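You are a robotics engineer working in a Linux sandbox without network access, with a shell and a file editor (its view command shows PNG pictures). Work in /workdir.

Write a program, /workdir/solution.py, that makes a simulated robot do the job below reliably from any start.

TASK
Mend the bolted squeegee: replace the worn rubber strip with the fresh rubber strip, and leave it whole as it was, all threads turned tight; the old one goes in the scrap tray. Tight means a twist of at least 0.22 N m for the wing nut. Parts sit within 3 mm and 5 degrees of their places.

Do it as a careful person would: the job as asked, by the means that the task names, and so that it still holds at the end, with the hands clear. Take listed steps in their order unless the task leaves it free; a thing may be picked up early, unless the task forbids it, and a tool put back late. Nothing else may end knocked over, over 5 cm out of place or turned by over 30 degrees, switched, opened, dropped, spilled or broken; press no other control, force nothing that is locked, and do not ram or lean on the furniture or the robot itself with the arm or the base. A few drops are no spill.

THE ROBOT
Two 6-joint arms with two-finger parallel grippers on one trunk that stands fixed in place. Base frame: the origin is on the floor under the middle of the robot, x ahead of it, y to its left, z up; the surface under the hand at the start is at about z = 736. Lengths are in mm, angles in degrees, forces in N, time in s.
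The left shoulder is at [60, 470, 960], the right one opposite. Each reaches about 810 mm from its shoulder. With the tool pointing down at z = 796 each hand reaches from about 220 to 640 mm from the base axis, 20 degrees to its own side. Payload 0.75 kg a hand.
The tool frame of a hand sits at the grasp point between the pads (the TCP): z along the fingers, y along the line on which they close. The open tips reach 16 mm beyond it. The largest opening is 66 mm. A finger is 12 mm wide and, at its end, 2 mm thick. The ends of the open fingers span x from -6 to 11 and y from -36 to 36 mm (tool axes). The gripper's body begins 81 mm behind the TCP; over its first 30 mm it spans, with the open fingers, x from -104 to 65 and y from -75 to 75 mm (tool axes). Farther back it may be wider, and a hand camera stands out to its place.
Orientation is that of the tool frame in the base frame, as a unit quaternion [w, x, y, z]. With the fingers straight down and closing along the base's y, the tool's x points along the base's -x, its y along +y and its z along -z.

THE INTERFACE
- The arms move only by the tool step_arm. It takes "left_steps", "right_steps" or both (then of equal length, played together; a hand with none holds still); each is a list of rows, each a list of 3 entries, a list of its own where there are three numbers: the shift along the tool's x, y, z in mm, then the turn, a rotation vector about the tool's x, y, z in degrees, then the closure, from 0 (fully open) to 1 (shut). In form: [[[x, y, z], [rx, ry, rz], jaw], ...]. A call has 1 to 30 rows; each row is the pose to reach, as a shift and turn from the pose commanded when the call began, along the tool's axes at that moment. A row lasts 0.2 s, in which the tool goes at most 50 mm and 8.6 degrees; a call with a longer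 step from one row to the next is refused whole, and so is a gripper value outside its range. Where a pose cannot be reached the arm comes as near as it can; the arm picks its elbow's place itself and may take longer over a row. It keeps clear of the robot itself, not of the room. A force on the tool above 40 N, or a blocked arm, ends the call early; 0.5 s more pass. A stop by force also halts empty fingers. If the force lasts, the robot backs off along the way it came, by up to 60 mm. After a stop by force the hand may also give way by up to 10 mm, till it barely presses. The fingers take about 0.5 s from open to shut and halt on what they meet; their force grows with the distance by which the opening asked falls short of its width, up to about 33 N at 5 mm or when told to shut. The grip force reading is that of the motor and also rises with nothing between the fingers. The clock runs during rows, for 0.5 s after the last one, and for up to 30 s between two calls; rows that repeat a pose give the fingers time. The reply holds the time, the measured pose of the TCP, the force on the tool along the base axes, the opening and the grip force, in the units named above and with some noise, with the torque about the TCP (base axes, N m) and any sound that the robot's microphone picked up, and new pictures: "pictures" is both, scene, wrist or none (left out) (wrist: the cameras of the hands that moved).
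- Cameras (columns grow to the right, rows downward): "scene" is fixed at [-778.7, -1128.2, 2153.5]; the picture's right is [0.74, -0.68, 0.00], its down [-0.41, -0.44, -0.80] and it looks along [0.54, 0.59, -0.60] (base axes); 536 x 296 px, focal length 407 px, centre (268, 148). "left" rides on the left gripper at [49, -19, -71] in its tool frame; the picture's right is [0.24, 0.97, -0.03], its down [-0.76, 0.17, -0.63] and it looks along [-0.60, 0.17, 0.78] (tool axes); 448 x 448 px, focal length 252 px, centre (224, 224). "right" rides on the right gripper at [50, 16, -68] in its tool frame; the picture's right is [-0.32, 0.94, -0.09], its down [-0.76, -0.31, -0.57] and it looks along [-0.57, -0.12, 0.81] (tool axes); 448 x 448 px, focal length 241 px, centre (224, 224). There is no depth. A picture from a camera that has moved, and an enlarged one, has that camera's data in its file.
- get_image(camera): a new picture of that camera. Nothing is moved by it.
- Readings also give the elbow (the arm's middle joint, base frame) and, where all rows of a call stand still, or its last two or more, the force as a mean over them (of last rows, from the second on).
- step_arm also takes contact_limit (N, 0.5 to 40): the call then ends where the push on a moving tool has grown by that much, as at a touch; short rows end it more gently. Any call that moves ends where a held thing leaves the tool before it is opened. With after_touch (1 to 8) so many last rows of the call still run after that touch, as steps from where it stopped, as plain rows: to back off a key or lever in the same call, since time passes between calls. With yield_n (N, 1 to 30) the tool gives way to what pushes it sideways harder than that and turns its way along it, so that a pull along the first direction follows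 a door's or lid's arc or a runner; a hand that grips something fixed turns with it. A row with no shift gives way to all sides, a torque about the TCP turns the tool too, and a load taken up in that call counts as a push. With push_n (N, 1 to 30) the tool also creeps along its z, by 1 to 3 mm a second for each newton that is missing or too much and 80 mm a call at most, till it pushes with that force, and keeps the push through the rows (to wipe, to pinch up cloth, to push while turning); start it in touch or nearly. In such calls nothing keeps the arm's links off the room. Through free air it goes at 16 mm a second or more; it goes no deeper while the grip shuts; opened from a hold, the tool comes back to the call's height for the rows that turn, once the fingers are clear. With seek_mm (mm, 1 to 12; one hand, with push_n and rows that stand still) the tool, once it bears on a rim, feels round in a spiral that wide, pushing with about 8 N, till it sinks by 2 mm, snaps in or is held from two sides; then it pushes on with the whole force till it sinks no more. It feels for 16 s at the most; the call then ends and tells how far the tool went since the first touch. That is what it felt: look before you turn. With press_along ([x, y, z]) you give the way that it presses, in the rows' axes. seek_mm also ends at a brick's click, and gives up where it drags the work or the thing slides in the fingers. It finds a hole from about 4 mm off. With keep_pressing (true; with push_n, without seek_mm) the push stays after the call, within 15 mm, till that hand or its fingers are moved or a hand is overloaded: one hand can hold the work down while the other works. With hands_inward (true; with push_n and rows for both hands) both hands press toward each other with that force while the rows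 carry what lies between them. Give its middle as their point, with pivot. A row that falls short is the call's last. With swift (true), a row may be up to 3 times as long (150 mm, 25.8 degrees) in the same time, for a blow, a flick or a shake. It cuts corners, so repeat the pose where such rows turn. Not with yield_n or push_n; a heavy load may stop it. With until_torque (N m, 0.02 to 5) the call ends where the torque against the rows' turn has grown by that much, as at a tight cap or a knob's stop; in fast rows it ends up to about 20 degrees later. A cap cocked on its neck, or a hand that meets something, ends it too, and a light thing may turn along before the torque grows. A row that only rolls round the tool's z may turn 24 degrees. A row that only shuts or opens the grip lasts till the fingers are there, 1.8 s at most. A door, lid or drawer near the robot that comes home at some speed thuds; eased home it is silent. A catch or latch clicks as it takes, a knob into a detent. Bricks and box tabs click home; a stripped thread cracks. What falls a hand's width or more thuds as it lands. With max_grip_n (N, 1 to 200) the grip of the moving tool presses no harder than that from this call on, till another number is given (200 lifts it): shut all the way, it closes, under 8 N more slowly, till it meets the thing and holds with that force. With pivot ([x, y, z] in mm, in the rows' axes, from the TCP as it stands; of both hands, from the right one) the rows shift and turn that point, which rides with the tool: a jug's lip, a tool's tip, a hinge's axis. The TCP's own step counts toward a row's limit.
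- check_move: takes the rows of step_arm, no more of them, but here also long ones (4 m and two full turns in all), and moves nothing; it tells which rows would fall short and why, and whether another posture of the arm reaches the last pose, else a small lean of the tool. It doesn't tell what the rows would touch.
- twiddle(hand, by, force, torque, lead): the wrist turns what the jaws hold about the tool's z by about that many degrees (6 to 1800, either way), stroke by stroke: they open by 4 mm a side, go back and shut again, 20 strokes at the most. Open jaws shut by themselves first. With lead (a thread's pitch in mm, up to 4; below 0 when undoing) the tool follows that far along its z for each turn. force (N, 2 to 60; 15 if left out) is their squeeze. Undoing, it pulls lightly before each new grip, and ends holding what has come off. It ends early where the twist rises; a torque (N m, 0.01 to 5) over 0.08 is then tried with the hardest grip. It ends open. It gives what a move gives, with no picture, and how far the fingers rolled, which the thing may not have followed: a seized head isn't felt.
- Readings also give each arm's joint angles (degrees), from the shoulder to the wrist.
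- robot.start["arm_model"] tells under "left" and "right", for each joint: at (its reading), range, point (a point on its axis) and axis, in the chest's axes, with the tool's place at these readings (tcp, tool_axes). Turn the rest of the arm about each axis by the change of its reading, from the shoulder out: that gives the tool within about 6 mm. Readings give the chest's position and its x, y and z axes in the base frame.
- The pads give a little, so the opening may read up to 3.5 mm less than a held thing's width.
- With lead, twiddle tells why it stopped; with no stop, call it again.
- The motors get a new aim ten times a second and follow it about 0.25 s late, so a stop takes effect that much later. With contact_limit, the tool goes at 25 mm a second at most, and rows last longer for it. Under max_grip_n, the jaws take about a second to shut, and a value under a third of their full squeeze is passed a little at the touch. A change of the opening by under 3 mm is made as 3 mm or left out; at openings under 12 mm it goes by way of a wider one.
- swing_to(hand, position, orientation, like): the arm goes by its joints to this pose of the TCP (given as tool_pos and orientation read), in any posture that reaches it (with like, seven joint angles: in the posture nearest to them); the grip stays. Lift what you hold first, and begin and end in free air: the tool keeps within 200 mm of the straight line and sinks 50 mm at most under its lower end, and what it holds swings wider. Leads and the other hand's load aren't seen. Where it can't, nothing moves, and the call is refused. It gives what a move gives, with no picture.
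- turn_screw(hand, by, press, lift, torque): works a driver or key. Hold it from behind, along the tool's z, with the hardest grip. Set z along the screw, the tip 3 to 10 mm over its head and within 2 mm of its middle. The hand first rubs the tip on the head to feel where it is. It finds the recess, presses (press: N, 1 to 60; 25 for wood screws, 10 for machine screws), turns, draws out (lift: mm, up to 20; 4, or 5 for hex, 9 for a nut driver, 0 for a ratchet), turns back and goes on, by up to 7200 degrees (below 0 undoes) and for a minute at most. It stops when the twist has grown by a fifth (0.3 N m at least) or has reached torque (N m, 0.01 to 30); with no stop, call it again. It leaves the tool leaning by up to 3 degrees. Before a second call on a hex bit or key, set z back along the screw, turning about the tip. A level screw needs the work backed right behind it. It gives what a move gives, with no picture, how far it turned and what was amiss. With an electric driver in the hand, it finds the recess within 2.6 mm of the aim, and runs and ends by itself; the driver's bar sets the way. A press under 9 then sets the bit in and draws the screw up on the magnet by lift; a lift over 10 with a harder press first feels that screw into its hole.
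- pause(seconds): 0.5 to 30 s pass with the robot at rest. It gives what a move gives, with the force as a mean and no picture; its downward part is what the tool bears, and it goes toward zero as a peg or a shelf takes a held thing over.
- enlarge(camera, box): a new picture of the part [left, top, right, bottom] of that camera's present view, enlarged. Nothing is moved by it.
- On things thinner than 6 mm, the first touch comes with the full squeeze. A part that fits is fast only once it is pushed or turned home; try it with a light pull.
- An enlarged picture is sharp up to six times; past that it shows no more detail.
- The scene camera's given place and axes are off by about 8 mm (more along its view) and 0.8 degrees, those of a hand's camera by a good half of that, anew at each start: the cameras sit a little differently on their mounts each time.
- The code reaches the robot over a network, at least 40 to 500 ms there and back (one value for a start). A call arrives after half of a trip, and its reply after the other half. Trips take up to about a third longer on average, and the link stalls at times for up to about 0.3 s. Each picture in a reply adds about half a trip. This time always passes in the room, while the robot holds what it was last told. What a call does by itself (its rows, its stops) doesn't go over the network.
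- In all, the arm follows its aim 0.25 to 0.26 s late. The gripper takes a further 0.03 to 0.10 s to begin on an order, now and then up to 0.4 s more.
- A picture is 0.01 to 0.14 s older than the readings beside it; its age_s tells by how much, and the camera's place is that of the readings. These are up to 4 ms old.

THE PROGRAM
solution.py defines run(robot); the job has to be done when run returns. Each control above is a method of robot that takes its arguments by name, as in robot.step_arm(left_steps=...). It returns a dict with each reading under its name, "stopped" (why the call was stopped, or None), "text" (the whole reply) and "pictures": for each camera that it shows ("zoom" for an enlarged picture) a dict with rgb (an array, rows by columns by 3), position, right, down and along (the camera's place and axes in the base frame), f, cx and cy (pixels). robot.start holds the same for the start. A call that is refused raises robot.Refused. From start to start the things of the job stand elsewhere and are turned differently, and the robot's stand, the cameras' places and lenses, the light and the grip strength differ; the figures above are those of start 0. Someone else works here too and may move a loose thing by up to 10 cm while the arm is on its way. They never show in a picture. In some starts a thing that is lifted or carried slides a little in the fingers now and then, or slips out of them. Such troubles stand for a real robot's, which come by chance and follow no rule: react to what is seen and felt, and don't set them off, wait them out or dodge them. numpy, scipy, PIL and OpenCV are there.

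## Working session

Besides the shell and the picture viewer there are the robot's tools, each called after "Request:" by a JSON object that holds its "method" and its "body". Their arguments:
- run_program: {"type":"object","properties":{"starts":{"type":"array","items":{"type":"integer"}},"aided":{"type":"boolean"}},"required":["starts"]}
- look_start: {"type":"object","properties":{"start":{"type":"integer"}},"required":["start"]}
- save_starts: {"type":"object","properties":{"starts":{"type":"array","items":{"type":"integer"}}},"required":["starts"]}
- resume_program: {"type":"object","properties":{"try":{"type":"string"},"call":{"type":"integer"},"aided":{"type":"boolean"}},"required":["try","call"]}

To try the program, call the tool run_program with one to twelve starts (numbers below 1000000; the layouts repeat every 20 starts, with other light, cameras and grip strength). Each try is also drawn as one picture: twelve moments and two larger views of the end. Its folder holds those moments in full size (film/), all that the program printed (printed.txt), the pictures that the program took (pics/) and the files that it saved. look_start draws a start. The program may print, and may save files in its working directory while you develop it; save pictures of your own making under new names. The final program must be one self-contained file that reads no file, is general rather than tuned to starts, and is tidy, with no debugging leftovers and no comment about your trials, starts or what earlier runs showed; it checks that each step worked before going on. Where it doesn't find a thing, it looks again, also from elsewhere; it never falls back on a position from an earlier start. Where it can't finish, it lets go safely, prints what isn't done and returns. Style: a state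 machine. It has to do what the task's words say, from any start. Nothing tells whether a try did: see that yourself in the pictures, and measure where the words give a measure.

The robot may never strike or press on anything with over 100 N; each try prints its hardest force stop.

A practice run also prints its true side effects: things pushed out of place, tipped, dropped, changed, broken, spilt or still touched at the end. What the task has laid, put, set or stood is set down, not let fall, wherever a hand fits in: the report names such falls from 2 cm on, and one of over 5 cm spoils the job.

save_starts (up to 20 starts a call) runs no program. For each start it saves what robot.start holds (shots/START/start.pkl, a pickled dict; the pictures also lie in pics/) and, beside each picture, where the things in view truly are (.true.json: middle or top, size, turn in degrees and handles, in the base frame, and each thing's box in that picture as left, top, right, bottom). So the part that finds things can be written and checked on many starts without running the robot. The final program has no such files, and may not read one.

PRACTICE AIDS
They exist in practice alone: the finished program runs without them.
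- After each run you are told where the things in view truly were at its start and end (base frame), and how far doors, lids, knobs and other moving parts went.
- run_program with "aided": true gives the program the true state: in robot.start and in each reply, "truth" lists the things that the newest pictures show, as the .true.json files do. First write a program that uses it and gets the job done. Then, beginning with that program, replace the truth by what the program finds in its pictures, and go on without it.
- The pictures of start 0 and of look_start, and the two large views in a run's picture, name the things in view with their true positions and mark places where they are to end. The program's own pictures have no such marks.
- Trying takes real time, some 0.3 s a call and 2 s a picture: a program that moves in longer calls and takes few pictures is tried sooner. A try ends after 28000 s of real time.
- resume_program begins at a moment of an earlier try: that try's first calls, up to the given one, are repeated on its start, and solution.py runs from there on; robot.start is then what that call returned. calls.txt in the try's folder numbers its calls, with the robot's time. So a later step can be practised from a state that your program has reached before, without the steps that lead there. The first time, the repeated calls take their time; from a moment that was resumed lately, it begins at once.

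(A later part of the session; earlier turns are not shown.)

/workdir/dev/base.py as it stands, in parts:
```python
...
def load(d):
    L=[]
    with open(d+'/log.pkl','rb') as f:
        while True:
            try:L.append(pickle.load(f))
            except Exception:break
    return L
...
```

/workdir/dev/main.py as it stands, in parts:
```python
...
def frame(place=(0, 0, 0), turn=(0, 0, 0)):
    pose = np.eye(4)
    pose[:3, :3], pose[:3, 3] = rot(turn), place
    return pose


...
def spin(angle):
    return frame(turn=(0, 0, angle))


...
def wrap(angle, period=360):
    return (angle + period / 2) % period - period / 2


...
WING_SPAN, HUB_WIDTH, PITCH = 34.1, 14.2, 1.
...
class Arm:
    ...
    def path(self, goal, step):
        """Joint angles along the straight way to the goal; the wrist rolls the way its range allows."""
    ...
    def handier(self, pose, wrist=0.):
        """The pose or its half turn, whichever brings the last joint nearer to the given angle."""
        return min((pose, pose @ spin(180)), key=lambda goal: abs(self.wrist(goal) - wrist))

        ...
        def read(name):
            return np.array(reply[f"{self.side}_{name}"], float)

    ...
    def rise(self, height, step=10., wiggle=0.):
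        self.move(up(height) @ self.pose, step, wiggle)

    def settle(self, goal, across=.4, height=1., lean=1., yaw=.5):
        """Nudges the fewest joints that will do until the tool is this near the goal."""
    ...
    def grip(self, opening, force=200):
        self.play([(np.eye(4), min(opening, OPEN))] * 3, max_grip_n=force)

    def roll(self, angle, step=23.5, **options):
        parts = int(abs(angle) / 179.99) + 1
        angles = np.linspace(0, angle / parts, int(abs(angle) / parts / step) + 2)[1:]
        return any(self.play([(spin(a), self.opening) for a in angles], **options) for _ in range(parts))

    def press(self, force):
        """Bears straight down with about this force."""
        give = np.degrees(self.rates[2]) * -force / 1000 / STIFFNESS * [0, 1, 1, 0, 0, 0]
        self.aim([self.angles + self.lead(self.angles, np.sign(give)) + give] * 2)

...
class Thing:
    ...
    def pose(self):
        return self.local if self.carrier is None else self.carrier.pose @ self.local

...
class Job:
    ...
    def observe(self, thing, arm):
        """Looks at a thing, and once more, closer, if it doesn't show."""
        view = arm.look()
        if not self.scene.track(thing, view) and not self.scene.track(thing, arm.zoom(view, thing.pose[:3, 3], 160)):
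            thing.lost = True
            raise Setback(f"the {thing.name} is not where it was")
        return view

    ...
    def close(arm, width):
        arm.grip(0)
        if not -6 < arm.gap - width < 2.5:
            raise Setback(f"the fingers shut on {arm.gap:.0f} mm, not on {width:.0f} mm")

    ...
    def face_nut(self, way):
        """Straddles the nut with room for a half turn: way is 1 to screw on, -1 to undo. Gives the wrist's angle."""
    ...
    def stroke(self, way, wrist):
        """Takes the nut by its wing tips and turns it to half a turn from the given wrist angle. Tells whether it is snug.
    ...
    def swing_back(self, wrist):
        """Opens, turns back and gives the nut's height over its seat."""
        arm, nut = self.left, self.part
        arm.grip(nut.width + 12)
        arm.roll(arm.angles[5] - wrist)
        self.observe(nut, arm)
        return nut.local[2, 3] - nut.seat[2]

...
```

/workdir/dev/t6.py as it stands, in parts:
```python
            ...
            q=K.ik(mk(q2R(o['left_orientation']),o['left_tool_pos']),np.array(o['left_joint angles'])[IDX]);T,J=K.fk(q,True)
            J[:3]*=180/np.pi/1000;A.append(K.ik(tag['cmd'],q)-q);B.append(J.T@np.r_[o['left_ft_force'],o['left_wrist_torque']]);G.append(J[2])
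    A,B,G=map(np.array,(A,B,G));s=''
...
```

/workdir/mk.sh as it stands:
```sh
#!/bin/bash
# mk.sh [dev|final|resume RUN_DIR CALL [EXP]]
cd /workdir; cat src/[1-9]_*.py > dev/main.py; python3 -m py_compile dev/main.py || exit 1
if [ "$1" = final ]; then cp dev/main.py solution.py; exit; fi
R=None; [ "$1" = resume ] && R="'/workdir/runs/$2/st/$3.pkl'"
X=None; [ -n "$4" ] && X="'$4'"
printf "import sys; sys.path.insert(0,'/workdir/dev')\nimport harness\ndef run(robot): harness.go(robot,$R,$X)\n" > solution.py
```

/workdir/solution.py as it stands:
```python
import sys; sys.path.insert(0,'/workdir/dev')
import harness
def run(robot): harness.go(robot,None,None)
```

```bash
cd /workdir && cat dev/e5.py; cat dev/base.py; grep -n "STATE screw_on" runs/037_start23/out.txt runs/037_start29/out.txt; head -c 600 runs/037_start23/calls.txt
```

```text
from main import *
import main as M
def go(j,R):
    s,L=j.scene,j.left
    nut=j.part
    wrist=j.face_nut(1)
    roll=L.roll
    lim=[.04];st=[0]
    def r2(angle,step=23.5):
        if L.opening>0 or angle<0: return roll(angle,step)
        angle=min(angle,179.9);q=L.angles[5];st[0]=0
        try: L.play([(spin(a),L.opening) for a in np.linspace(0,angle,int(angle/step)+2)[1:]],until_torque=lim[0])
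        except Setback as e: st[0]=1
        print('LIM',lim[0],'stop',st[0],'turned',round(q-L.angles[5]),round(L.torque,2),L.pose[:3,3])
    L.roll=r2
    for k in range(15):
        j.stroke(1,wrist)
        print('H',j.swing_back(wrist),heading(s.handle.pose),heading(nut.local))
        if st[0]: break
    j.stroke(1,wrist);print('H',j.swing_back(wrist),heading(s.handle.pose),heading(nut.local))
    for t in (.15,.22,.28,.28,.34,.4):
        j.bear_on_hub(1,20);lim[0]=t
        print('Z',L.pose[:3,3])
        L.roll(87,3)
        L.press(0)
        print('H',j.swing_back(wrist),heading(s.handle.pose),heading(nut.local))
import numpy as np, pickle, os, time
from scipy.spatial.transform import Rotation as Rot
np.set_printoptions(precision=2,suppress=True,linewidth=200)
def q2R(q): return Rot.from_quat([q[1],q[2],q[3],q[0]]).as_matrix()
def R2q(R):
    x,y,z,w=Rot.from_matrix(R).as_quat(); return [float(w),float(x),float(y),float(z)]
def rv2R(v): return Rot.from_rotvec(v,degrees=True).as_matrix()
def R2rv(R): return Rot.from_matrix(R).as_rotvec(degrees=True)
def mk(R=np.eye(3),p=(0,0,0)):
    T=np.eye(4);T[:3,:3]=R;T[:3,3]=p;return T
inv=np.linalg.inv
DOWN=np.diag([-1.,1,-1])
def pose(p,yaw,pitch=0):
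    return mk(rv2R([0,0,yaw])@rv2R([0,pitch,0])@DOWN,p)
IDX=[0,1,3,4,5,6]
class Kin:
    def __init__(s,start,h):
        m=start['arm_model'][h]; c=np.array(start['chest position'])
        s.q0=np.array(m['at'])[IDX]; s.pt=np.array(m['point'])[IDX]+c; a=np.array(m['axis'])[IDX]; s.ax=a/np.linalg.norm(a,axis=1)[:,None]
        s.rng=np.array(m['range'])[IDX]
        s.T0=mk(Rot.from_matrix(np.array(m['tool_axes']).T).as_matrix(),np.array(m['tcp'])+c)
    def fk(s,q,jac=False):
        T=np.eye(4);A=[];P=[]
        for a,p,d in zip(s.ax,s.pt,q-s.q0):
            A.append(T[:3,:3]@a);P.append(T[:3,:3]@p+T[:3,3])
            R=rv2R(a*d);T=T@mk(R,p-R@p)
        T=T@s.T0
        if not jac: return T
        A=np.array(A);P=np.array(P)
        return T,np.vstack([np.cross(A,T[:3,3]-P).T*np.pi/180,A.T])
    def ik(s,T,q):
        q=np.array(q,float)
        for i in range(50):
            F,J=s.fk(q,True); e=np.r_[T[:3,3]-F[:3,3],R2rv(T[:3,:3]@F[:3,:3].T)]
            if np.abs(e).max()<1e-3: break
            d=np.linalg.solve(J.T@J+1e-4*np.eye(6),J.T@e); q+=d*min(1,20/np.abs(d).max())
        return q
class Log:
    def __init__(s,robot): s.r=robot;s.start=robot.start;s.Refused=robot.Refused;s.f=open('log.pkl','wb');pickle.dump(('start',{},robot.start,{}),s.f);s.n=0;s.tag={}
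    def __getattr__(s,n):
        def f(**kw):
            t=time.time();o=getattr(s.r,n)(**kw);s.n+=1;s.tag['real']=time.time()-t;pickle.dump((n,kw,o,dict(s.tag)),s.f);s.f.flush();return o
        return f
def load(d):
    L=[]
    with open(d+'/log.pkl','rb') as f:
        while True:
            try:L.append(pickle.load(f))
            except Exception:break
    return L
class Arm:
    def __init__(s,robot,h):
        s.r=robot;s.h=h;s.last=robot.start;s.kin=Kin(robot.start,h)
        s.cmd=s.T;s.jaw=0
    @property
    def T(s): return mk(q2R(s.last[s.h+'_orientation']),s.last[s.h+'_tool_pos'])
    @property
    def q(s): return s.kin.ik(s.T,np.array(s.last[s.h+'_joint angles'])[IDX])
    def swing(s,T):
        s.r.tag['cmd']=T
        s.last=s.r.swing_to(hand=s.h,position=[float(x) for x in T[:3,3]],orientation=R2q(T[:3,:3]));s.cmd=T;s.show()
    def show(s):
        o=s.last;print(s.r.n,o['t'],'cmd',s.cmd[:3,3],'err',s.T[:3,3]-s.cmd[:3,3],R2rv(s.T[:3,:3]@s.cmd[:3,:3].T),'dq',s.kin.ik(s.cmd,s.q)-s.q,o[s.h+'_ft_force'],o[s.h+'_finger_gap'],o['stopped'])
    def rows(s,Ts,**kw):
        rows=[]
        for T in Ts:
            D=inv(s.cmd)@T;rows.append([[float(x) for x in D[:3,3]],[float(x) for x in R2rv(D[:3,:3])],s.jaw])
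        s.r.tag['cmd']=Ts[-1]
        s.last=s.r.step_arm(**{s.h+'_steps':rows},**kw);s.cmd=Ts[-1];s.show();return s.last
    def go(s,T,step=30,hold=0,**kw):
        D=inv(s.cmd)@T;d=D[:3,3];rv=R2rv(D[:3,:3])
        n=int(max(1,np.ceil(np.linalg.norm(d)/step),np.ceil(np.linalg.norm(rv)/8)))
        return s.rows([s.cmd@mk(rv2R(rv*k/n),d*k/n) for k in range(1,n+1)]+[T]*hold,**kw)
runs/037_start23/out.txt:996:834 === STATE screw_on wing nut
runs/037_start23/out.txt:1137:956 === STATE screw_on wing nut
runs/037_start23/out.txt:1176:985 === STATE screw_on wing nut
runs/037_start29/out.txt:854:703 === STATE screw_on wing nut
runs/037_start29/out.txt:1012:836 === STATE screw_on wing nut
runs/037_start29/out.txt:1110:921 === STATE screw_on wing nut
runs/037_start29/out.txt:1311:1097 === STATE screw_on wing nut
1 0.8 s swing_to
2 1.8 s swing_to
3 5.7 s step_arm
4 7.4 s step_arm
5 7.6 s get_image
6 10.9 s step_arm
7 11.2 s get_image
8 14.8 s step_arm
9 15.1 s get_image
10 18.1 s step_arm
11 18.3 s get_image
12 22.1 s step_arm
13 22.3 s get_image
14 25.4 s step_arm
15 25.6 s get_image
16 26.0 s enlarge
17 26.3 s enlarge
18 26.6 s get_image
19 28.3 s step_arm
20 28.5 s get_image
21 31.6 s step_arm
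22 31.8 s get_image
23 33.8 s step_arm
24 34.0 s get_image
25 37.5 s step_arm
26 37.7 s get_image
27 39.0 s step_arm
28 41.3 s step_arm
29 41.5 s get_image
30 45.5 s step_arm
31 45.7 s get_image
32 48.8 s step
```

```bash
cd /workdir && cat > dev/e5.py <<'EOF'
from main import *
import main as M
def go(j,R):
    s,L=j.scene,j.left
    nut=j.part
    wrist=j.face_nut(1)
    while not j.stroke(1,wrist): j.swing_back(wrist)
    j.swing_back(wrist)
    def rep(tag):
        T=np.mean([R.pause(seconds=.5)['left_wrist_torque'][2] for k in range(3)])
        o=R.get_image(camera='left')
        t=o['truth'];w=min((x for x in t if x['name']=='wing nut'),key=lambda x:norm(np.array(x['centre'][:2])-L.pose[:2,3]));b=[x for x in t if x['name'].startswith('bolted')][0]
        print('REP',tag,'q5 %.1f'%L.angles[5],'T %.2f'%T,'nut',w['yaw'],'sq',b['yaw'],'rel',round(wrap(w['yaw']-b['yaw']),1),w['centre'],L.pose[:3,3],L.gap)
    rep('snug')
    grasp = L.handier(j.grasp(nut) @ spin(90), 60)
    L.roll(L.angles[5] - L.wrist(grasp))
    L.settle(grasp @ frame((-2, 0, 1)), across=.8, lean=1.5, yaw=5.)
    j.close(L, HUB_WIDTH * s.scale)
    rep('shut')
    L.press(2)
    for k in range(5):
        L.roll(6,3);rep('free')
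    L.press(20)
    for k in range(22):
        L.roll(4,3);rep('press')
EOF
./mk.sh resume 037_start23 834 e5
```

```text
(no output)
```

Request:
{"method": "resume_program", "body": {"try": "037_start23", "call": 834, "aided": true}}

```text
start 23: the program ran to its end; ended at 1673 s after 258 calls; force stops 0; side effects: sq bar is still touched; sq nut0 is still touched; picture: runs/038_start23/film.png
truly, at the start (base frame, mm): bolted squeegee middle [376.0, 126.0, 754.0], turned -67.0 degrees; fresh rubber strip middle [364.0, 425.0, 756.0], turned -88.0 degrees; clamp bar middle [350.0, 115.0, 759.0], turned -67.0 degrees; wing nut middle [324.0, 175.0, 772.0], turned -67.0 degrees; wing nut middle [350.0, 115.0, 773.0], turned 48.0 degrees; wing nut middle [376.0, 54.0, 772.0], turned -67.0 degrees; worn rubber strip middle [339.0, 110.0, 751.0], turned -67.0 degrees; scrap top [445.0, -141.0, 739.0], turned -99.0 degrees; scrap tray middle [445.0, -141.0, 750.0], turned -99.0 degrees; squeegee parts board middle [463.0, 430.0, 745.0], turned -88.0 degrees
truly, at the end (base frame, mm): bolted squeegee middle [353.0, 126.0, 754.0], turned -75.0 degrees; fresh rubber strip middle [315.0, 116.0, 751.0], turned -75.0 degrees; clamp bar middle [325.0, 118.0, 759.0], turned -76.0 degrees; wing nut middle [309.0, 182.0, 772.0], turned -55.0 degrees; wing nut middle [528.0, 432.0, 756.0], turned -87.0 degrees; wing nut middle [532.0, 357.0, 756.0], turned -87.0 degrees; worn rubber strip middle [444.0, -146.0, 744.0], turned 81.0 degrees; scrap top [452.0, -140.0, 739.0], turned -99.0 degrees; squeegee parts board middle [463.0, 430.0, 745.0], turned -88.0 degrees; scrap tray middle [452.0, -140.0, 750.0], turned -99.0 degrees; leaflet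 middle [762.0, 168.0, 868.0], turned -87.0 degrees
REP press q5 -34.9 T 0.80 nut -55.0 sq -75.0 rel 20.0 [309.0
```

```bash
cd /workdir && grep REP runs/038_start23/out.txt; cat runs/038_start23/printed.txt | head; ls runs/038_start23
```

```text
REP snug q5 37.6 T 0.03 nut 27.0 sq -66.0 rel 93.0 [313.0, 172.0, 772.0] [308.6 171.1 784. ] 43.7
REP shut q5 79.4 T 0.05 nut 27.0 sq -66.0 rel 93.0 [313.0, 172.0, 772.0] [311.2 171.6 784.2] 12.1
REP free q5 74.2 T 0.02 nut 26.0 sq -67.0 rel 93.0 [312.0, 174.0, 772.0] [310.6 172.2 783.9] 12.1
REP free q5 67.9 T 0.05 nut 26.0 sq -67.0 rel 93.0 [311.0, 175.0, 772.0] [309.6 173.7 783.2] 12.1
REP free q5 61.9 T 0.07 nut 25.0 sq -68.0 rel 93.0 [311.0, 176.0, 772.0] [308.9 173.7 782.1] 12.1
REP free q5 55.9 T 0.06 nut 23.0 sq -68.0 rel 91.0 [310.0, 176.0, 772.0] [308.8 174.3 781.6] 12.1
REP free q5 49.9 T 0.09 nut 20.0 sq -70.0 rel 90.0 [311.0, 177.0, 772.0] [309.2 175.  781.3] 12.1
REP press q5 46.6 T 0.09 nut 19.0 sq -70.0 rel 89.0 [310.0, 178.0, 772.0] [308.1 176.  779.6] 12.1
REP press q5 43.2 T 0.15 nut 17.0 sq -70.0 rel 87.0 [309.0, 179.0, 772.0] [307.6 176.4 779.3] 12.1
REP press q5 39.4 T 0.20 nut 14.0 sq -70.0 rel 84.0 [309.0, 179.0, 772.0] [307.2 176.8 779.3] 12.1
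REP press q5 35.4 T 0.20 nut 12.0 sq -70.0 rel 82.0 [309.0, 179.0, 772.0] [307.5 177.  779.4] 12.1
REP press q5 31.2 T 0.18 nut 7.0 sq -70.0 rel 77.0 [309.0, 179.0, 772.0] [307.6 177.1 779.4] 12.1
REP press q5 26.6 T 0.17 nut 3.0 sq -70.0 rel 73.0 [309.0, 180.0, 772.0] [307.5 177.2 779.4] 12.1
REP press q5 23.2 T 0.19 nut -1.0 sq -70.0 rel 69.0 [309.0, 180.0, 772.0] [307.3 177.4 779.4] 12.1
REP press q5 19.6 T 0.27 nut -4.0 sq -70.0 rel 66.0 [309.0, 180.0, 772.0] [307.2 177.5 779.5] 12.1
REP press q5 15.7 T 0.27 nut -8.0 sq -70.0 rel 62.0 [309.0, 180.0, 772.0] [307.2 177.6 779.5] 12.1
REP press q5 11.2 T 0.27 nut -12.0 sq -71.0 rel 59.0 [309.0, 181.0, 772.0] [307.2 177.6 779.5] 12.1
REP press q5 7.6 T 0.32 nut -16.0 sq -71.0 rel 55.0 [309.0, 181.0, 772.0] [307.1 177.7 779.5] 12.1
REP press q5 3.8 T 0.33 nut -20.0 sq -71.0 rel 51.0 [309.0, 181.0, 772.0] [307.  177.7 779.5] 12.1
REP press q5 0.2 T 0.36 nut -23.0 sq -71.0 rel 48.0 [309.0, 181.0, 772.0] [306.9 177.9 779.5] 12.1
REP press q5 -4.9 T 0.18 nut -28.0 sq -71.0 rel 43.0 [309.0, 181.0, 772.0] [306.6 178.2 779.5] 12.1
REP press q5 -8.7 T 0.26 nut -32.0 sq -71.0 rel 39.0 [309.0, 182.0, 772.0] [306.5 178.2 779.5] 12.1
REP press q5 -12.4 T 0.28 nut -35.0 sq -71.0 rel 36.0 [309.0, 181.0, 772.0] [306.5 178.2 779.4] 12.1
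REP press q5 -16.1 T 0.35 nut -39.0 sq -71.0 rel 32.0 [309.0, 182.0, 772.0] [306.5 178.1 779.4] 12.1
REP press q5 -20.0 T 0.31 nut -43.0 sq -72.0 rel 29.0 [309.0, 182.0, 772.0] [306.4 178.2 779.4] 12.1
REP press q5 -24.0 T 0.30 nut -47.0 sq -72.0 rel 25.0 [309.0, 182.0, 772.0] [306.4 178.2 779.4] 12.1
REP press q5 -28.2 T 0.43 nut -51.0 sq -72.0 rel 21.0 [309.0, 182.0, 772.0] [306.4 178.3 779.4] 12.1
REP press q5 -31.3 T 0.58 nut -52.0 sq -72.0 rel 20.0 [309.0, 182.0, 772.0] [306.5 178.3 779.4] 12.1
REP press q5 -34.9 T 0.80 nut -55.0 sq -75.0 rel 20.0 [309.0, 182.0, 772.0] [305.8 178.1 779.2] 12.1
REP press q5 -34.9 T 0.80 nut -55.0 sq -75.0 rel 20.0 [309.0calls.txt
film
film.png
fits.pkl
log.pkl
out.txt
pics
printed.txt
solution.py
st
```

```bash
cd /workdir && cat > dev/snd.py <<'EOF'
import sys,glob; sys.path.insert(0,'/workdir/dev')
from base import load
for d in sorted(glob.glob(f'/workdir/runs/{int(sys.argv[1]):03d}_start*')):
    out=[]
    for i,(n,kw,o,t) in enumerate(load(d)):
        for k,v in o.items():
            if 'sound' in k or 'heard' in k or 'micro' in k: out.append((i,str(v)[:50]))
    print(d[-14:],out)
EOF
python3 dev/snd.py 38; python3 dev/snd.py 37
sed -i 's/    L.press(20)/    L.press(33)/; s/range(22)/range(28)/' dev/e5.py
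```

```text
ns/038_start23 []
ns/037_start21 []
ns/037_start22 []
ns/037_start23 []
ns/037_start24 []
ns/037_start26 []
ns/037_start27 []
ns/037_start29 []
ns/037_start34 []
```

Request:
{"method": "resume_program", "body": {"try": "037_start23", "call": 834, "aided": true}}

```text
start 23: the program ran to its end; ended at 1702 s after 288 calls; force stops 1, the hardest at 44 N; side effects: sq bar is still touched; sq nut0 is still touched; picture: runs/039_start23/film.png
truly, at the start (base frame, mm): bolted squeegee middle [376.0, 126.0, 754.0], turned -67.0 degrees; fresh rubber strip middle [364.0, 425.0, 756.0], turned -88.0 degrees; clamp bar middle [350.0, 115.0, 759.0], turned -67.0 degrees; wing nut middle [324.0, 175.0, 772.0], turned -67.0 degrees; wing nut middle [350.0, 115.0, 773.0], turned 48.0 degrees; wing nut middle [376.0, 54.0, 772.0], turned -67.0 degrees; worn rubber strip middle [339.0, 110.0, 751.0], turned -67.0 degrees; scrap top [445.0, -141.0, 739.0], turned -99.0 degrees; scrap tray middle [445.0, -141.0, 750.0], turned -99.0 degrees; squeegee parts board middle [463.0, 430.0, 745.0], turned -88.0 degrees
truly, at the end (base frame, mm): bolted squeegee middle [339.0, 115.0, 754.0], turned -90.0 degrees; fresh rubber strip middle [299.0, 116.0, 751.0], turned -90.0 degrees; clamp bar middle [310.0, 116.0, 759.0], turned -91.0 degrees; wing nut middle [311.0, 181.0, 772.0], turned -73.0 degrees; wing nut middle [528.0, 432.0, 756.0], turned -87.0 degrees; wing nut middle [532.0, 357.0, 756.0], turned -87.0 degrees; worn rubber strip middle [444.0, -146.0, 744.0], turned 81.0 degrees; scrap top [452.0, -140.0, 739.0], turned -99.0 degrees; squeegee parts board middle [463.0, 430.0, 745.0], turned -88.0 degrees; scrap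 tray middle [452.0, -140.0, 750.0], turned -99.0 degrees; leaflet middle [762.0, 168.0, 868.0], turned -87.0 degrees
REP press q5 -53.9 T 0.44 nut -73.0 sq -90.0 rel 17.0 [311.0
```

```bash
cd /workdir && grep -E "REP|Setback" runs/039_start23/out.txt | cut -c1-130; python3 dev/snd.py 39
```

```text
REP snug q5 37.7 T -0.01 nut 31.0 sq -67.0 rel 98.0 [314.0, 171.0, 772.0] [310.3 170.  785.9] 43.7
REP shut q5 81.1 T 0.01 nut 30.0 sq -67.0 rel 97.0 [314.0, 171.0, 772.0] [312.5 170.1 784.8] 12.1
REP free q5 75.7 T -0.01 nut 30.0 sq -67.0 rel 97.0 [313.0, 172.0, 772.0] [312.2 170.6 784.4] 12.1
REP free q5 69.6 T 0.00 nut 29.0 sq -67.0 rel 96.0 [313.0, 173.0, 772.0] [311.2 171.6 783.9] 12.1
REP free q5 63.7 T 0.06 nut 28.0 sq -68.0 rel 96.0 [312.0, 173.0, 772.0] [311.  171.8 783.1] 12.1
REP free q5 57.8 T 0.09 nut 25.0 sq -68.0 rel 93.0 [311.0, 174.0, 772.0] [310.3 172.  782.7] 12.1
REP free q5 51.8 T 0.03 nut 22.0 sq -69.0 rel 91.0 [312.0, 175.0, 772.0] [310.9 172.6 781.8] 12.1
REP press q5 49.2 T 0.12 nut 19.0 sq -69.0 rel 88.0 [311.0, 176.0, 772.0] [309.2 174.  779.3] 12.1
REP press q5 45.2 T 0.12 nut 17.0 sq -69.0 rel 86.0 [310.0, 177.0, 772.0] [308.7 174.4 779.3] 12.1
REP press q5 40.9 T 0.19 nut 14.0 sq -69.0 rel 83.0 [310.0, 177.0, 772.0] [308.6 174.9 779.4] 12.1
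REP press q5 36.9 T 0.12 nut 12.0 sq -69.0 rel 81.0 [310.0, 177.0, 772.0] [308.7 175.2 779.3] 12.1
REP press q5 33.5 T 0.19 nut 9.0 sq -69.0 rel 78.0 [310.0, 178.0, 772.0] [308.6 175.4 779.3] 12.1
REP press q5 29.3 T 0.11 nut 6.0 sq -69.0 rel 75.0 [310.0, 178.0, 772.0] [308.6 175.6 779.1] 12.1
REP press q5 25.4 T 0.15 nut 3.0 sq -70.0 rel 73.0 [309.0, 178.0, 772.0] [308.4 175.8 779.1] 12.1
REP press q5 21.1 T 0.10 nut -3.0 sq -70.0 rel 67.0 [309.0, 179.0, 772.0] [308.3 175.9 779.1] 12.1
REP press q5 17.3 T 0.12 nut -6.0 sq -70.0 rel 64.0 [309.0, 179.0, 772.0] [308.  176.3 779.1] 12.1
REP press q5 13.9 T 0.40 nut -9.0 sq -70.0 rel 61.0 [309.0, 179.0, 772.0] [307.6 176.5 779.1] 12.1
REP press q5 9.8 T 0.41 nut -13.0 sq -70.0 rel 57.0 [309.0, 180.0, 772.0] [307.7 176.6 779.1] 12.1
REP press q5 5.9 T 0.42 nut -16.0 sq -70.0 rel 54.0 [309.0, 180.0, 772.0] [307.7 176.6 779.1] 12.1
REP press q5 1.6 T 0.34 nut -20.0 sq -70.0 rel 50.0 [309.0, 180.0, 772.0] [307.7 176.6 779.1] 12.1
REP press q5 -1.7 T 0.46 nut -24.0 sq -71.0 rel 47.0 [309.0, 180.0, 772.0] [307.6 176.6 779.1] 12.1
REP press q5 -6.2 T 0.44 nut -28.0 sq -71.0 rel 43.0 [309.0, 180.0, 772.0] [307.6 176.6 779.1] 12.1
REP press q5 -9.1 T 0.51 nut -31.0 sq -71.0 rel 40.0 [309.0, 180.0, 772.0] [307.6 176.6 779.1] 12.1
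REP press q5 -13.7 T 0.44 nut -35.0 sq -71.0 rel 36.0 [310.0, 180.0, 772.0] [307.6 176.7 779. ] 12.1
REP press q5 -18.4 T 0.34 nut -40.0 sq -71.0 rel 31.0 [310.0, 180.0, 772.0] [307.6 176.7 779. ] 12.1
REP press q5 -21.5 T 0.45 nut -43.0 sq -72.0 rel 29.0 [310.0, 180.0, 772.0] [307.6 176.7 779. ] 12.1
REP press q5 -26.2 T 0.41 nut -47.0 sq -72.0 rel 25.0 [310.0, 180.0, 772.0] [307.6 176.8 779. ] 12.1
REP press q5 -28.9 T 0.75 nut -48.0 sq -72.0 rel 24.0 [310.0, 181.0, 772.0] [307.7 176.8 778.9] 12.1
REP press q5 -31.7 T 1.00 nut -50.0 sq -73.0 rel 23.0 [310.0, 181.0, 772.0] [307.8 177.  778.9] 12.5
REP press q5 -35.6 T 1.06 nut -54.0 sq -75.0 rel 21.0 [310.0, 180.0, 772.0] [307.3 176.6 778.9] 12.5
REP press q5 -38.8 T 0.63 nut -57.0 sq -77.0 rel 20.0 [310.0, 181.0, 772.0] [307.3 176.8 778.9] 12.5
REP press q5 -41.6 T 0.47 nut -60.0 sq -80.0 rel 20.0 [310.0, 180.0, 772.0] [307.  176.5 779.5] 12.5
REP press q5 -45.5 T 0.54 nut -65.0 sq -83.0 rel 18.0 [310.0, 180.0, 772.0] [307.1 176.6 779.5] 12.5
REP press q5 -50.0 T 0.49 nut -69.0 sq -87.0 rel 18.0 [311.0, 181.0, 772.0] [307.4 176.9 779.5] 12.5
REP press q5 -53.9 T 0.44 nut -73.0 sq -90.0 rel 17.0 [311.0, 181.0, 772.0] [307.5 177.  779.5] 12.5
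ns/039_start23 []
```

```bash
cd /workdir && python3 - <<'EOF'
s=open('dev/e5.py').read()
a=s.index("    grasp = L.handier")
s=s[:a]+'''    grasp = L.handier(j.grasp(nut) @ spin(90+36), 50)
    L.roll(L.angles[5] - L.wrist(grasp))
    L.settle(grasp @ frame((-2, 0, 1)), across=.8, lean=1.5, yaw=5.)
    L.grip(0)
    rep('shut')
    L.press(18)
    rep('pressed')
    for k in range(26):
        L.roll(5,3);rep('press')
'''
open('dev/e5.py','w').write(s)
EOF
```

```text
(no output)
```

Request:
{"method": "resume_program", "body": {"try": "037_start23", "call": 834, "aided": true}}

```text
start 23: the program ran to its end; ended at 1667 s after 258 calls; force stops 0; side effects: sq bar is still touched; sq nut0 is still touched; picture: runs/040_start23/film.png
truly, at the start (base frame, mm): bolted squeegee middle [376.0, 126.0, 754.0], turned -67.0 degrees; fresh rubber strip middle [364.0, 425.0, 756.0], turned -88.0 degrees; clamp bar middle [350.0, 115.0, 759.0], turned -67.0 degrees; wing nut middle [324.0, 175.0, 772.0], turned -67.0 degrees; wing nut middle [350.0, 115.0, 773.0], turned 48.0 degrees; wing nut middle [376.0, 54.0, 772.0], turned -67.0 degrees; worn rubber strip middle [339.0, 110.0, 751.0], turned -67.0 degrees; scrap top [445.0, -141.0, 739.0], turned -99.0 degrees; scrap tray middle [445.0, -141.0, 750.0], turned -99.0 degrees; squeegee parts board middle [463.0, 430.0, 745.0], turned -88.0 degrees
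truly, at the end (base frame, mm): bolted squeegee middle [322.0, 107.0, 754.0], turned -105.0 degrees; fresh rubber strip middle [284.0, 117.0, 751.0], turned -105.0 degrees; clamp bar middle [294.0, 114.0, 759.0], turned -105.0 degrees; wing nut middle [312.0, 178.0, 772.0], turned -106.0 degrees; wing nut middle [528.0, 432.0, 756.0], turned -87.0 degrees; wing nut middle [532.0, 357.0, 756.0], turned -87.0 degrees; worn rubber strip middle [444.0, -146.0, 744.0], turned 81.0 degrees; scrap top [452.0, -140.0, 739.0], turned -99.0 degrees; squeegee parts board middle [463.0, 430.0, 745.0], turned -88.0 degrees; scrap tray middle [452.0, -140.0, 750.0], turned -99.0 degrees; leaflet middle [762.0, 168.0, 868.0], turned -87.0 degrees
REP press q5 -85.6 T 0.62 nut -106.0 sq -105.0 rel -1.0 [312
```

```bash
cd /workdir && grep -E "REP|Setback" runs/040_start23/out.txt | cut -c1-130; python3 dev/snd.py 40
```

```text
REP snug q5 37.6 T 0.03 nut 26.0 sq -67.0 rel 93.0 [314.0, 172.0, 772.0] [310.  170.9 784.6] 43.7
REP shut q5 41.3 T 0.09 nut 19.0 sq -69.0 rel 88.0 [313.0, 173.0, 772.0] [312.1 171.  784.8] 12.1
REP pressed q5 41.8 T 0.08 nut 18.0 sq -69.0 rel 87.0 [312.0, 174.0, 772.0] [311.9 171.2 784.4] 12.1
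REP press q5 37.4 T 0.15 nut 15.0 sq -70.0 rel 85.0 [311.0, 175.0, 772.0] [310.6 172.3 781.5] 12.1
REP press q5 32.7 T 0.20 nut 11.0 sq -70.0 rel 81.0 [310.0, 176.0, 772.0] [309.5 173.5 779.8] 12.1
REP press q5 27.8 T 0.21 nut 6.0 sq -70.0 rel 76.0 [310.0, 177.0, 772.0] [309.1 173.8 779.8] 12.1
REP press q5 22.6 T 0.20 nut 1.0 sq -70.0 rel 71.0 [310.0, 177.0, 772.0] [309.  174.  779.7] 12.1
REP press q5 18.1 T 0.27 nut -3.0 sq -71.0 rel 68.0 [310.0, 177.0, 772.0] [308.5 174.  779.8] 12.1
REP press q5 13.7 T 0.26 nut -8.0 sq -71.0 rel 63.0 [310.0, 177.0, 772.0] [308.3 174.1 779.8] 12.1
REP press q5 8.0 T 0.37 nut -13.0 sq -71.0 rel 58.0 [310.0, 177.0, 772.0] [308.3 174.1 779.8] 12.1
REP press q5 3.5 T 0.46 nut -17.0 sq -71.0 rel 54.0 [310.0, 178.0, 772.0] [308.1 174.3 779.7] 12.1
REP press q5 -0.6 T 0.42 nut -22.0 sq -71.0 rel 49.0 [310.0, 178.0, 772.0] [308.2 174.5 779.7] 12.1
REP press q5 -5.6 T 0.53 nut -26.0 sq -72.0 rel 46.0 [311.0, 178.0, 772.0] [308.2 174.7 779.5] 12.5
REP press q5 -10.4 T 0.58 nut -31.0 sq -72.0 rel 41.0 [311.0, 178.0, 772.0] [308.3 174.8 779.5] 12.5
REP press q5 -15.3 T 0.61 nut -36.0 sq -72.0 rel 36.0 [311.0, 179.0, 772.0] [308.4 175.  779.5] 12.5
REP press q5 -20.1 T 0.65 nut -41.0 sq -73.0 rel 32.0 [311.0, 179.0, 772.0] [308.5 175.1 779.5] 12.5
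REP press q5 -24.9 T 0.65 nut -45.0 sq -74.0 rel 29.0 [311.0, 179.0, 772.0] [308.3 175.2 779.4] 12.5
REP press q5 -30.4 T 0.67 nut -50.0 sq -77.0 rel 27.0 [311.0, 179.0, 772.0] [308.  174.7 779.5] 12.5
REP press q5 -35.1 T 0.69 nut -55.0 sq -80.0 rel 25.0 [311.0, 178.0, 772.0] [307.6 174.3 779.4] 12.5
REP press q5 -40.1 T 0.68 nut -60.0 sq -83.0 rel 23.0 [311.0, 178.0, 772.0] [307.1 174.4 779.5] 12.5
REP press q5 -45.2 T 0.64 nut -65.0 sq -87.0 rel 22.0 [311.0, 178.0, 772.0] [306.8 174.1 779.5] 12.5
REP press q5 -49.9 T 0.71 nut -70.0 sq -90.0 rel 20.0 [311.0, 178.0, 772.0] [306.9 174.  779.5] 12.5
REP press q5 -54.5 T 0.74 nut -75.0 sq -93.0 rel 18.0 [311.0, 178.0, 772.0] [306.8 173.8 779.4] 12.5
REP press q5 -59.9 T 0.67 nut -80.0 sq -97.0 rel 17.0 [311.0, 178.0, 772.0] [306.7 173.8 779.4] 12.5
REP press q5 -65.5 T 0.68 nut -85.0 sq -100.0 rel 15.0 [311.0, 177.0, 772.0] [306.3 173.8 779.4] 12.5
REP press q5 -70.8 T 0.63 nut -90.0 sq -104.0 rel 14.0 [311.0, 177.0, 772.0] [306.4 173.9 779.4] 12.5
REP press q5 -77.0 T 0.27 nut -98.0 sq -104.0 rel 6.0 [311.0, 178.0, 772.0] [306.5 174.2 779.3] 12.5
REP press q5 -81.6 T 0.24 nut -103.0 sq -104.0 rel 1.0 [312.0, 178.0, 772.0] [306.6 174.3 779.3] 12.1
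REP press q5 -85.6 T 0.62 nut -106.0 sq -105.0 rel -1.0 [312.0, 178.0, 772.0] [306.8 174.5 779.2] 12.1
ns/040_start23 []
```

```bash
cd /workdir && cat > dev/snug.py <<'EOF'
import sys,glob; sys.path.insert(0,'/workdir/dev')
from base import *
for d in sorted(glob.glob(f'/workdir/runs/{int(sys.argv[1]):03d}_start*')):
    out=[];want=None
    for i,(n,kw,o,t) in enumerate(load(d)):
        if 'until_torque' in kw and (o['stopped'] or kw['until_torque']>.2):
            want=(i,kw['until_torque']*np.sign(kw['left_steps'][0][1][2]),'S' if o['stopped'] else '-');p=np.array(o['left_tool_pos'])
        if want and 'truth' in o and n=='get_image':
            T=o['truth'];W=[x for x in T if x['name']=='wing nut'];B=[x for x in T if x['name'].startswith('bolted')]
            if W and B:
                w=min(W,key=lambda x:np.linalg.norm(np.array(x['centre'][:2])-p[:2]))
                out.append('%d:%g%s=%d'%(*want,(w['yaw']-B[0]['yaw']+20)%360-20))
            want=None
    print(d[-7:],*out)
EOF
python3 dev/snug.py 37
```

```text
start21 214:-0.06S=3 944:0.06S=335 954:0.32-=307 973:0.06S=302 983:0.32S=295 1147:0.06S=280 1157:0.32S=260
start22 216:-0.06S=161
start23 63:-0.06S=12 938:0.06S=88 948:0.32-=63 965:0.06S=63 977:0.32-=35 996:0.06S=35 1007:0.32S=23
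start24 839:0.06S=115 849:0.32S=93 989:0.06S=291 1000:0.32S=291 1163:0.06S=107 1187:0.06S=101 1197:0.32S=80
start26 309:-0.06S=6 833:0.06S=284 843:0.32-=248 862:0.06S=248 873:0.32S=222 1018:0.06S=112 1028:0.32S=106 1179:0.06S=292 1205:0.06S=291 1215:0.32S=267
start27 813:0.06S=81 824:0.32-=49 857:0.06S=49 867:0.32S=49 1018:0.06S=44 1028:0.32S=45 1176:0.06S=55 1188:0.32S=41
start29 818:0.06S=-3 828:0.32-=329 845:0.06S=334 855:0.32S=323 1032:0.06S=309 1044:0.32S=300 1215:0.06S=317 1225:0.32S=308
start34 841:0.06S=225 851:0.32S=211 1010:0.06S=236 1020:0.32S=229 1166:0.06S=245 1176:0.32-=214 1225:0.06S=214 1238:0.32S=210
```

```bash
cd /workdir && cat > dev/e5.py <<'EOF'
from main import *
import main as M
def go(j,R):
    s,L=j.scene,j.left
    nut=j.part
    wrist=j.face_nut(1)
    while not j.stroke(1,wrist): j.swing_back(wrist)
    j.swing_back(wrist)
    def rep(tag):
        P=[R.pause(seconds=.5) for k in range(2)];T=np.mean([p['left_wrist_torque'][2] for p in P])
        o=R.get_image(camera='left')
        t=o['truth'];w=min((x for x in t if x['name']=='wing nut'),key=lambda x:norm(np.array(x['centre'][:2])-L.pose[:2,3]));b=[x for x in t if x['name'].startswith('bolted')][0]
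        print('REP',tag,'q5 %.0f'%L.angles[5],'T %.2f'%T,'Fz',P[0]['left_ft_force'][2],'sq',b['yaw'],'rel',round(wrap(w['yaw']-b['yaw'])),'z %.1f'%L.pose[2,3],L.gap)
    def reopen():
        L.press(0);L.grip(44);L.rise(5,2);j.observe(nut,L)
    rep('snug')
    # wing tips
    for way in (1,-1):
        grasp = L.handier(j.grasp(nut), 50*way)
        L.roll(L.angles[5] - L.wrist(grasp))
        L.settle(grasp @ frame((-1.5, 0, 1)), across=.8, lean=1.5, yaw=5.)
        L.grip(0);rep('shut tips')
        L.press(11)
        for k in range(12 if way>0 else 10):
            L.roll(10*way,3);rep('tips')
        reopen()
    grasp = L.handier(j.grasp(nut) @ spin(90+36), 50)
    L.roll(L.angles[5] - L.wrist(grasp))
    L.settle(grasp @ frame((-2, 0, 1)), across=.8, lean=1.5, yaw=5.)
    L.grip(0)
    rep('shut hub')
    L.press(11)
    for k in range(12):
        L.roll(10,3);rep('hub')
EOF
./mk.sh resume 037_start23 834 e5
```

```text
(no output)
```

Request:
{"method": "resume_program", "body": {"try": "037_start23", "call": 834, "aided": true}}

```text
start 23: the program ran to its end; ended at 1603 s after 185 calls; force stops 0; side effects: the hand isn't clear of sq nut0; picture: runs/041_start23/film.png
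truly, at the start (base frame, mm): bolted squeegee middle [376.0, 126.0, 754.0], turned -67.0 degrees; fresh rubber strip middle [364.0, 425.0, 756.0], turned -88.0 degrees; clamp bar middle [350.0, 115.0, 759.0], turned -67.0 degrees; wing nut middle [324.0, 175.0, 772.0], turned -67.0 degrees; wing nut middle [350.0, 115.0, 773.0], turned 48.0 degrees; wing nut middle [376.0, 54.0, 772.0], turned -67.0 degrees; worn rubber strip middle [339.0, 110.0, 751.0], turned -67.0 degrees; scrap top [445.0, -141.0, 739.0], turned -99.0 degrees; scrap tray middle [445.0, -141.0, 750.0], turned -99.0 degrees; squeegee parts board middle [463.0, 430.0, 745.0], turned -88.0 degrees
truly, at the end (base frame, mm): bolted squeegee middle [370.0, 121.0, 754.0], turned -63.0 degrees; fresh rubber strip middle [335.0, 104.0, 751.0], turned -63.0 degrees; clamp bar middle [345.0, 108.0, 759.0], turned -64.0 degrees; wing nut middle [528.0, 432.0, 756.0], turned -87.0 degrees; wing nut middle [532.0, 357.0, 756.0], turned -87.0 degrees; worn rubber strip middle [444.0, -146.0, 744.0], turned 81.0 degrees; scrap top [452.0, -140.0, 739.0], turned -99.0 degrees; squeegee parts board middle [463.0, 430.0, 745.0], turned -88.0 degrees; scrap tray middle [452.0, -140.0, 750.0], turned -99.0 degrees
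main.Setback: stopped in row 1 (left hand): the held thing l
```

```bash
cd /workdir && d=$(ls -d runs/*_start23 | tail -1); echo $d; grep -E "REP|Setback" $d/out.txt | cut -c1-130
```

```text
runs/041_start23
REP snug q5 38 T 0.04 Fz -1.6 sq -66.0 rel 92 z 784.5 43.7
REP shut tips q5 -11 T 0.00 Fz 0.4 sq -66.0 rel 92 z 784.6 30.8
REP tips q5 -20 T 0.19 Fz 17.1 sq -66.0 rel 83 z 784.3 30.8
REP tips q5 -30 T 0.17 Fz 14.7 sq -66.0 rel 76 z 783.6 30.8
REP tips q5 -40 T 0.28 Fz 13.0 sq -66.0 rel 68 z 783.3 30.8
REP tips q5 -50 T 0.15 Fz 8.8 sq -66.0 rel 67 z 782.4 30.4
REP tips q5 -61 T -0.10 Fz 11.9 sq -62.0 rel 73 z 781.3 18.7
REP tips q5 -71 T -0.19 Fz 12.0 sq -61.0 rel 80 z 780.8 14.8
REP tips q5 -82 T -0.13 Fz 13.0 sq -58.0 rel 102 z 780.8 9.8
REP tips q5 -90 T 0.15 Fz 13.3 sq -58.0 rel 95 z 780.7 2.7
REP tips q5 -100 T 0.17 Fz 9.4 sq -59.0 rel 87 z 780.9 2.7
REP tips q5 -110 T 0.17 Fz 11.7 sq -60.0 rel 81 z 780.9 2.7
REP tips q5 -120 T 0.19 Fz 9.8 sq -60.0 rel 74 z 780.8 3.1
REP tips q5 -130 T 0.28 Fz 11.7 sq -61.0 rel 72 z 780.8 3.9
REP shut tips q5 -28 T 0.05 Fz 0.3 sq -59.0 rel 71 z 785.6 30.0
REP tips q5 -18 T -0.04 Fz 15.6 sq -63.0 rel 70 z 783.5 28.5
    raise Setback(stop)
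main.Setback: stopped in row 1 (left hand): the held thing left the tool; the commanded pose is now the measured one
```

```bash
cd /workdir && python3 - <<'EOF'
s=open('dev/e5.py').read()
a=s.index("    # wing tips")
s=s[:a]+'''    for way,force,n in ((1,10,12),(-1,6,10),(1,6,12),(-1,3,10),(1,13,12)):
        grasp = L.handier(j.grasp(nut) @ spin(90+36*way), 50*way)
        L.roll(L.angles[5] - L.wrist(grasp))
        L.settle(grasp @ frame((-2, 0, 1)), across=.8, lean=1.5, yaw=5.)
        L.grip(0)
        rep(f'shut hub {way} {force}')
        L.press(force)
        for k in range(n):
            L.roll(10*way,3);rep('hub')
        reopen()
'''
open('dev/e5.py','w').write(s)
EOF
```

```text
(no output)
```

Request:
{"method": "resume_program", "body": {"try": "037_start23", "call": 834, "aided": true}}

```text
start 23: the program ran to its end; ended at 1589 s after 180 calls; force stops 0; side effects: the hand isn't clear of sq nut0; picture: runs/042_start23/film.png
truly, at the start (base frame, mm): bolted squeegee middle [376.0, 126.0, 754.0], turned -67.0 degrees; fresh rubber strip middle [364.0, 425.0, 756.0], turned -88.0 degrees; clamp bar middle [350.0, 115.0, 759.0], turned -67.0 degrees; wing nut middle [324.0, 175.0, 772.0], turned -67.0 degrees; wing nut middle [350.0, 115.0, 773.0], turned 48.0 degrees; wing nut middle [376.0, 54.0, 772.0], turned -67.0 degrees; worn rubber strip middle [339.0, 110.0, 751.0], turned -67.0 degrees; scrap top [445.0, -141.0, 739.0], turned -99.0 degrees; scrap tray middle [445.0, -141.0, 750.0], turned -99.0 degrees; squeegee parts board middle [463.0, 430.0, 745.0], turned -88.0 degrees
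truly, at the end (base frame, mm): bolted squeegee middle [287.0, 109.0, 754.0], turned -133.0 degrees; fresh rubber strip middle [259.0, 137.0, 751.0], turned -133.0 degrees; clamp bar middle [267.0, 129.0, 759.0], turned -134.0 degrees; wing nut middle [311.0, 177.0, 772.0], turned -101.0 degrees; wing nut middle [528.0, 432.0, 756.0], turned -87.0 degrees; wing nut middle [532.0, 357.0, 756.0], turned -87.0 degrees; worn rubber strip middle [444.0, -146.0, 744.0], turned 81.0 degrees; scrap top [452.0, -140.0, 739.0], turned -99.0 degrees; squeegee parts board middle [463.0, 430.0, 745.0], turned -88.0 degrees; scrap tray middle [452.0, -140.0, 750.0], turned -99.0 degrees; leaflet middle [762.0, 168.0, 868.0], turned -87.0 degrees
main.Setback: the wing nut is not where it was
```

```bash
cd /workdir && d=$(ls -d runs/*_start23 | tail -1); echo $d; grep -E "REP|Setback" $d/out.txt | cut -c5-130
```

```text
runs/042_start23
snug q5 38 T 0.02 Fz -1.2 sq -64.0 rel 85 z 785.0 43.7
shut hub 1 10 q5 37 T 0.04 Fz -1.1 sq -67.0 rel 82 z 783.4 12.1
hub q5 28 T 0.18 Fz 14.2 sq -67.0 rel 75 z 783.1 12.1
hub q5 18 T 0.27 Fz 15.2 sq -68.0 rel 66 z 783.0 12.1
hub q5 9 T 0.45 Fz 15.5 sq -68.0 rel 58 z 782.9 12.1
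hub q5 -0 T 0.54 Fz 15.3 sq -69.0 rel 49 z 782.8 12.1
hub q5 -10 T 0.57 Fz 16.1 sq -71.0 rel 41 z 782.8 12.5
hub q5 -20 T 0.62 Fz 15.4 sq -79.0 rel 40 z 782.7 12.5
hub q5 -30 T 0.62 Fz 15.6 sq -87.0 rel 38 z 782.6 12.5
hub q5 -40 T 0.59 Fz 19.4 sq -95.0 rel 36 z 782.6 12.5
hub q5 -51 T 0.55 Fz 19.1 sq -104.0 rel 34 z 782.5 12.5
hub q5 -61 T 0.47 Fz 16.5 sq -114.0 rel 34 z 782.5 12.5
hub q5 -72 T 0.43 Fz 16.3 sq -123.0 rel 33 z 782.4 12.5
hub q5 -81 T 0.41 Fz 14.4 sq -133.0 rel 32 z 782.6 12.1
raise Setback(f"the {thing.name} is not where it was")
.Setback: the wing nut is not where it was
```

```bash
cd /workdir && cat > dev/snd.py <<'EOF'
import sys,glob,collections; sys.path.insert(0,'/workdir/dev')
from base import load
for r in sys.argv[1:]:
  for d in sorted(glob.glob(f'/workdir/runs/{int(r):03d}_start*')):
    out=collections.defaultdict(list)
    for i,(n,kw,o,t) in enumerate(load(d)):
        for l in o.get('text','').splitlines():
            if not l.startswith(('left','right','chest','t:','truth','picture','stopped in row','arm_model')): out[l[:50]].append(i)
    print(d[-11:],{k:v[:5] for k,v in list(out.items())[:8]})
EOF
python3 dev/snd.py 38 39 40 42 | cut -c1-600; python3 - <<'EOF'
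import sys; sys.path.insert(0,'/workdir/dev')
from base import load
L=load('/workdir/runs/040_start23')
print(L[-3][2]['text'][:900]); print([x for x in L[-1][2]['truth'] if x['name']=='wing nut'][:1])
EOF
```

```text
038_start23 {'taken': [0, 3, 6, 18, 26]}
039_start23 {'taken': [0, 3, 6, 18, 26], 'stops so far: 1, the hardest at 44 N': [266, 267, 269, 270, 271], 'stopped (left hand): the force on the tool passed ': [266]}
040_start23 {'taken': [0, 3, 6, 17, 26]}
042_start23 {'taken': [0, 3, 6, 19, 27], '1.40 times; it has an f, cx and cy of its own': [180]}
t: 1665.8
left_tool_pos: [309.1, 173.7, 778.5]
left_orientation: [0.002, 0.932, 0.363, 0.007]
left_ft_force: [-0.6, -2.7, 17.8]
left_mean force: [0.36, -2.69, 18.08]
left_wrist_torque: [-0.15, 0.37, 0.62]
left_finger_gap: 12.5
left_finger_force: 33.6
left_joint angles: [50.3, 26.3, 0.0, 112.1, -1.0, 41.1, -86.4]
left_elbow: [179.1, 326.9, 1202.9]
right_tool_pos: [303.4, -417.8, 974.1]
right_orientation: [-0.016, 0.034, 0.999, 0.004]
right_ft_force: [-3.9, -1.4, -1.8]
right_mean force: [-3.64, -0.53, -1.85]
right_wrist_torque: [-0.03, -0.23, 0.02]
right_finger_gap: 52.6
right_finger_force: 0.2
right_joint angles: [11.4, -17.1, 0.0, 124.7, 0.9, 74.1, 15.0]
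right_elbow: [29.0, -476.1, 1263.9]
chest position: [-0.1, -0.1, 960.2]
chest axes: [[1.0, 0.0, 0.0002], [0.0, 1.0, 0.0001], [-0.0002, -0.0001, 1.0]]
[{'name': 'wing nut', 'centre': [312.0, 178.0, 772.0], 'size': [32.0, 13.0, 20.0], 'yaw': -106.0, 'tilt': 0, 'foot_top_z': [762.0, 782.0]}]
```

```bash
cd /workdir && grep -m2 "STATE unscrew" runs/037_start23/out.txt && cat > dev/e5.py <<'EOF'
from main import *
import main as M
def go(j,R):
    s,L=j.scene,j.left
    def rep():
        P=[R.pause(seconds=.5) for k in range(3)];T=np.mean([p['left_wrist_torque'][2] for p in P])
        o=R.get_image(camera='left')
        t=o['truth'];w=min((x for x in t if x['name']=='wing nut'),key=lambda x:norm(np.array(x['centre'][:2])-L.pose[:2,3]));b=[x for x in t if x['name'].startswith('bolted')][0]
        return '%d:%.2f'%(round(wrap(w['yaw']-b['yaw'])),T),b['yaw']
    def twist(nut,way,force,n,step=5):
        grasp = L.handier(j.grasp(nut) @ spin(90+33*way), 50*way)
        L.roll(L.angles[5] - L.wrist(grasp))
        L.settle(grasp @ frame((-2, 0, 1)), across=.8, lean=1.5, yaw=5.)
        L.grip(0);z=L.pose[2,3]
        out=[rep()]
        L.press(force)
        for k in range(n):
            L.roll(step*way,3);out.append(rep())
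        print('REP',way,force,'slide %.1f'%(z-L.pose[2,3]),'sq',out[0][1],out[-1][1],*[o[0] for o in out])
        L.press(0);L.grip(44);L.rise(5,2);j.observe(nut,L)
    nut=j.part=s.nuts[1]
    wrist=j.face_nut(1)
    while not j.stroke(1,wrist): j.swing_back(wrist)
    j.swing_back(wrist)
    twist(nut,1,9,10);twist(nut,-1,9,12);twist(nut,1,9,12)
    nut=j.part=s.nuts[0]
    wrist=j.face_nut(-1)
    twist(nut,-1,9,10);twist(nut,1,9,16)
EOF
c=$(grep -m1 "STATE unscrew" runs/037_start23/out.txt | cut -d' ' -f1); ./mk.sh resume 037_start23 $c e5
```

```text
53 === STATE unscrew wing nut
199 === STATE unscrew wing nut
```

Request:
{"method": "resume_program", "body": {"try": "037_start23", "call": 53, "aided": true}}

```text
start 23: the program ran to its end; ended at 519 s after 409 calls; force stops 0; side effects: the hand isn't clear of sq handle; picture: runs/043_start23/film.png
truly, at the start (base frame, mm): bolted squeegee middle [376.0, 126.0, 754.0], turned -67.0 degrees; fresh rubber strip middle [364.0, 425.0, 756.0], turned -88.0 degrees; clamp bar middle [350.0, 115.0, 759.0], turned -67.0 degrees; wing nut middle [324.0, 175.0, 772.0], turned -67.0 degrees; wing nut middle [350.0, 115.0, 773.0], turned 48.0 degrees; wing nut middle [376.0, 54.0, 772.0], turned -67.0 degrees; worn rubber strip middle [339.0, 110.0, 751.0], turned -67.0 degrees; scrap top [445.0, -141.0, 739.0], turned -99.0 degrees; scrap tray middle [445.0, -141.0, 750.0], turned -99.0 degrees; squeegee parts board middle [463.0, 430.0, 745.0], turned -88.0 degrees
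truly, at the end (base frame, mm): bolted squeegee middle [378.0, 126.0, 754.0], turned -69.0 degrees; fresh rubber strip middle [364.0, 425.0, 756.0], turned -88.0 degrees; clamp bar middle [352.0, 116.0, 759.0], turned -69.0 degrees; wing nut middle [328.0, 177.0, 772.0], turned -99.0 degrees; wing nut middle [352.0, 116.0, 772.0], turned -120.0 degrees; wing nut middle [376.0, 55.0, 772.0], turned -69.0 degrees; worn rubber strip middle [341.0, 112.0, 751.0], turned -69.0 degrees; scrap top [445.0, -141.0, 739.0], turned -99.0 degrees; squeegee parts board middle [463.0, 430.0, 745.0], turned -88.0 degrees; scrap tray middle [445.0, -141.0, 750.0], turned -99.0 degrees; leaflet middle [762.0, 168.0, 868.0], turned -87.0 degrees
462   SEE wing nut 0.75  [325.  175.6 761.5] h -9.1 d [-0.2
```

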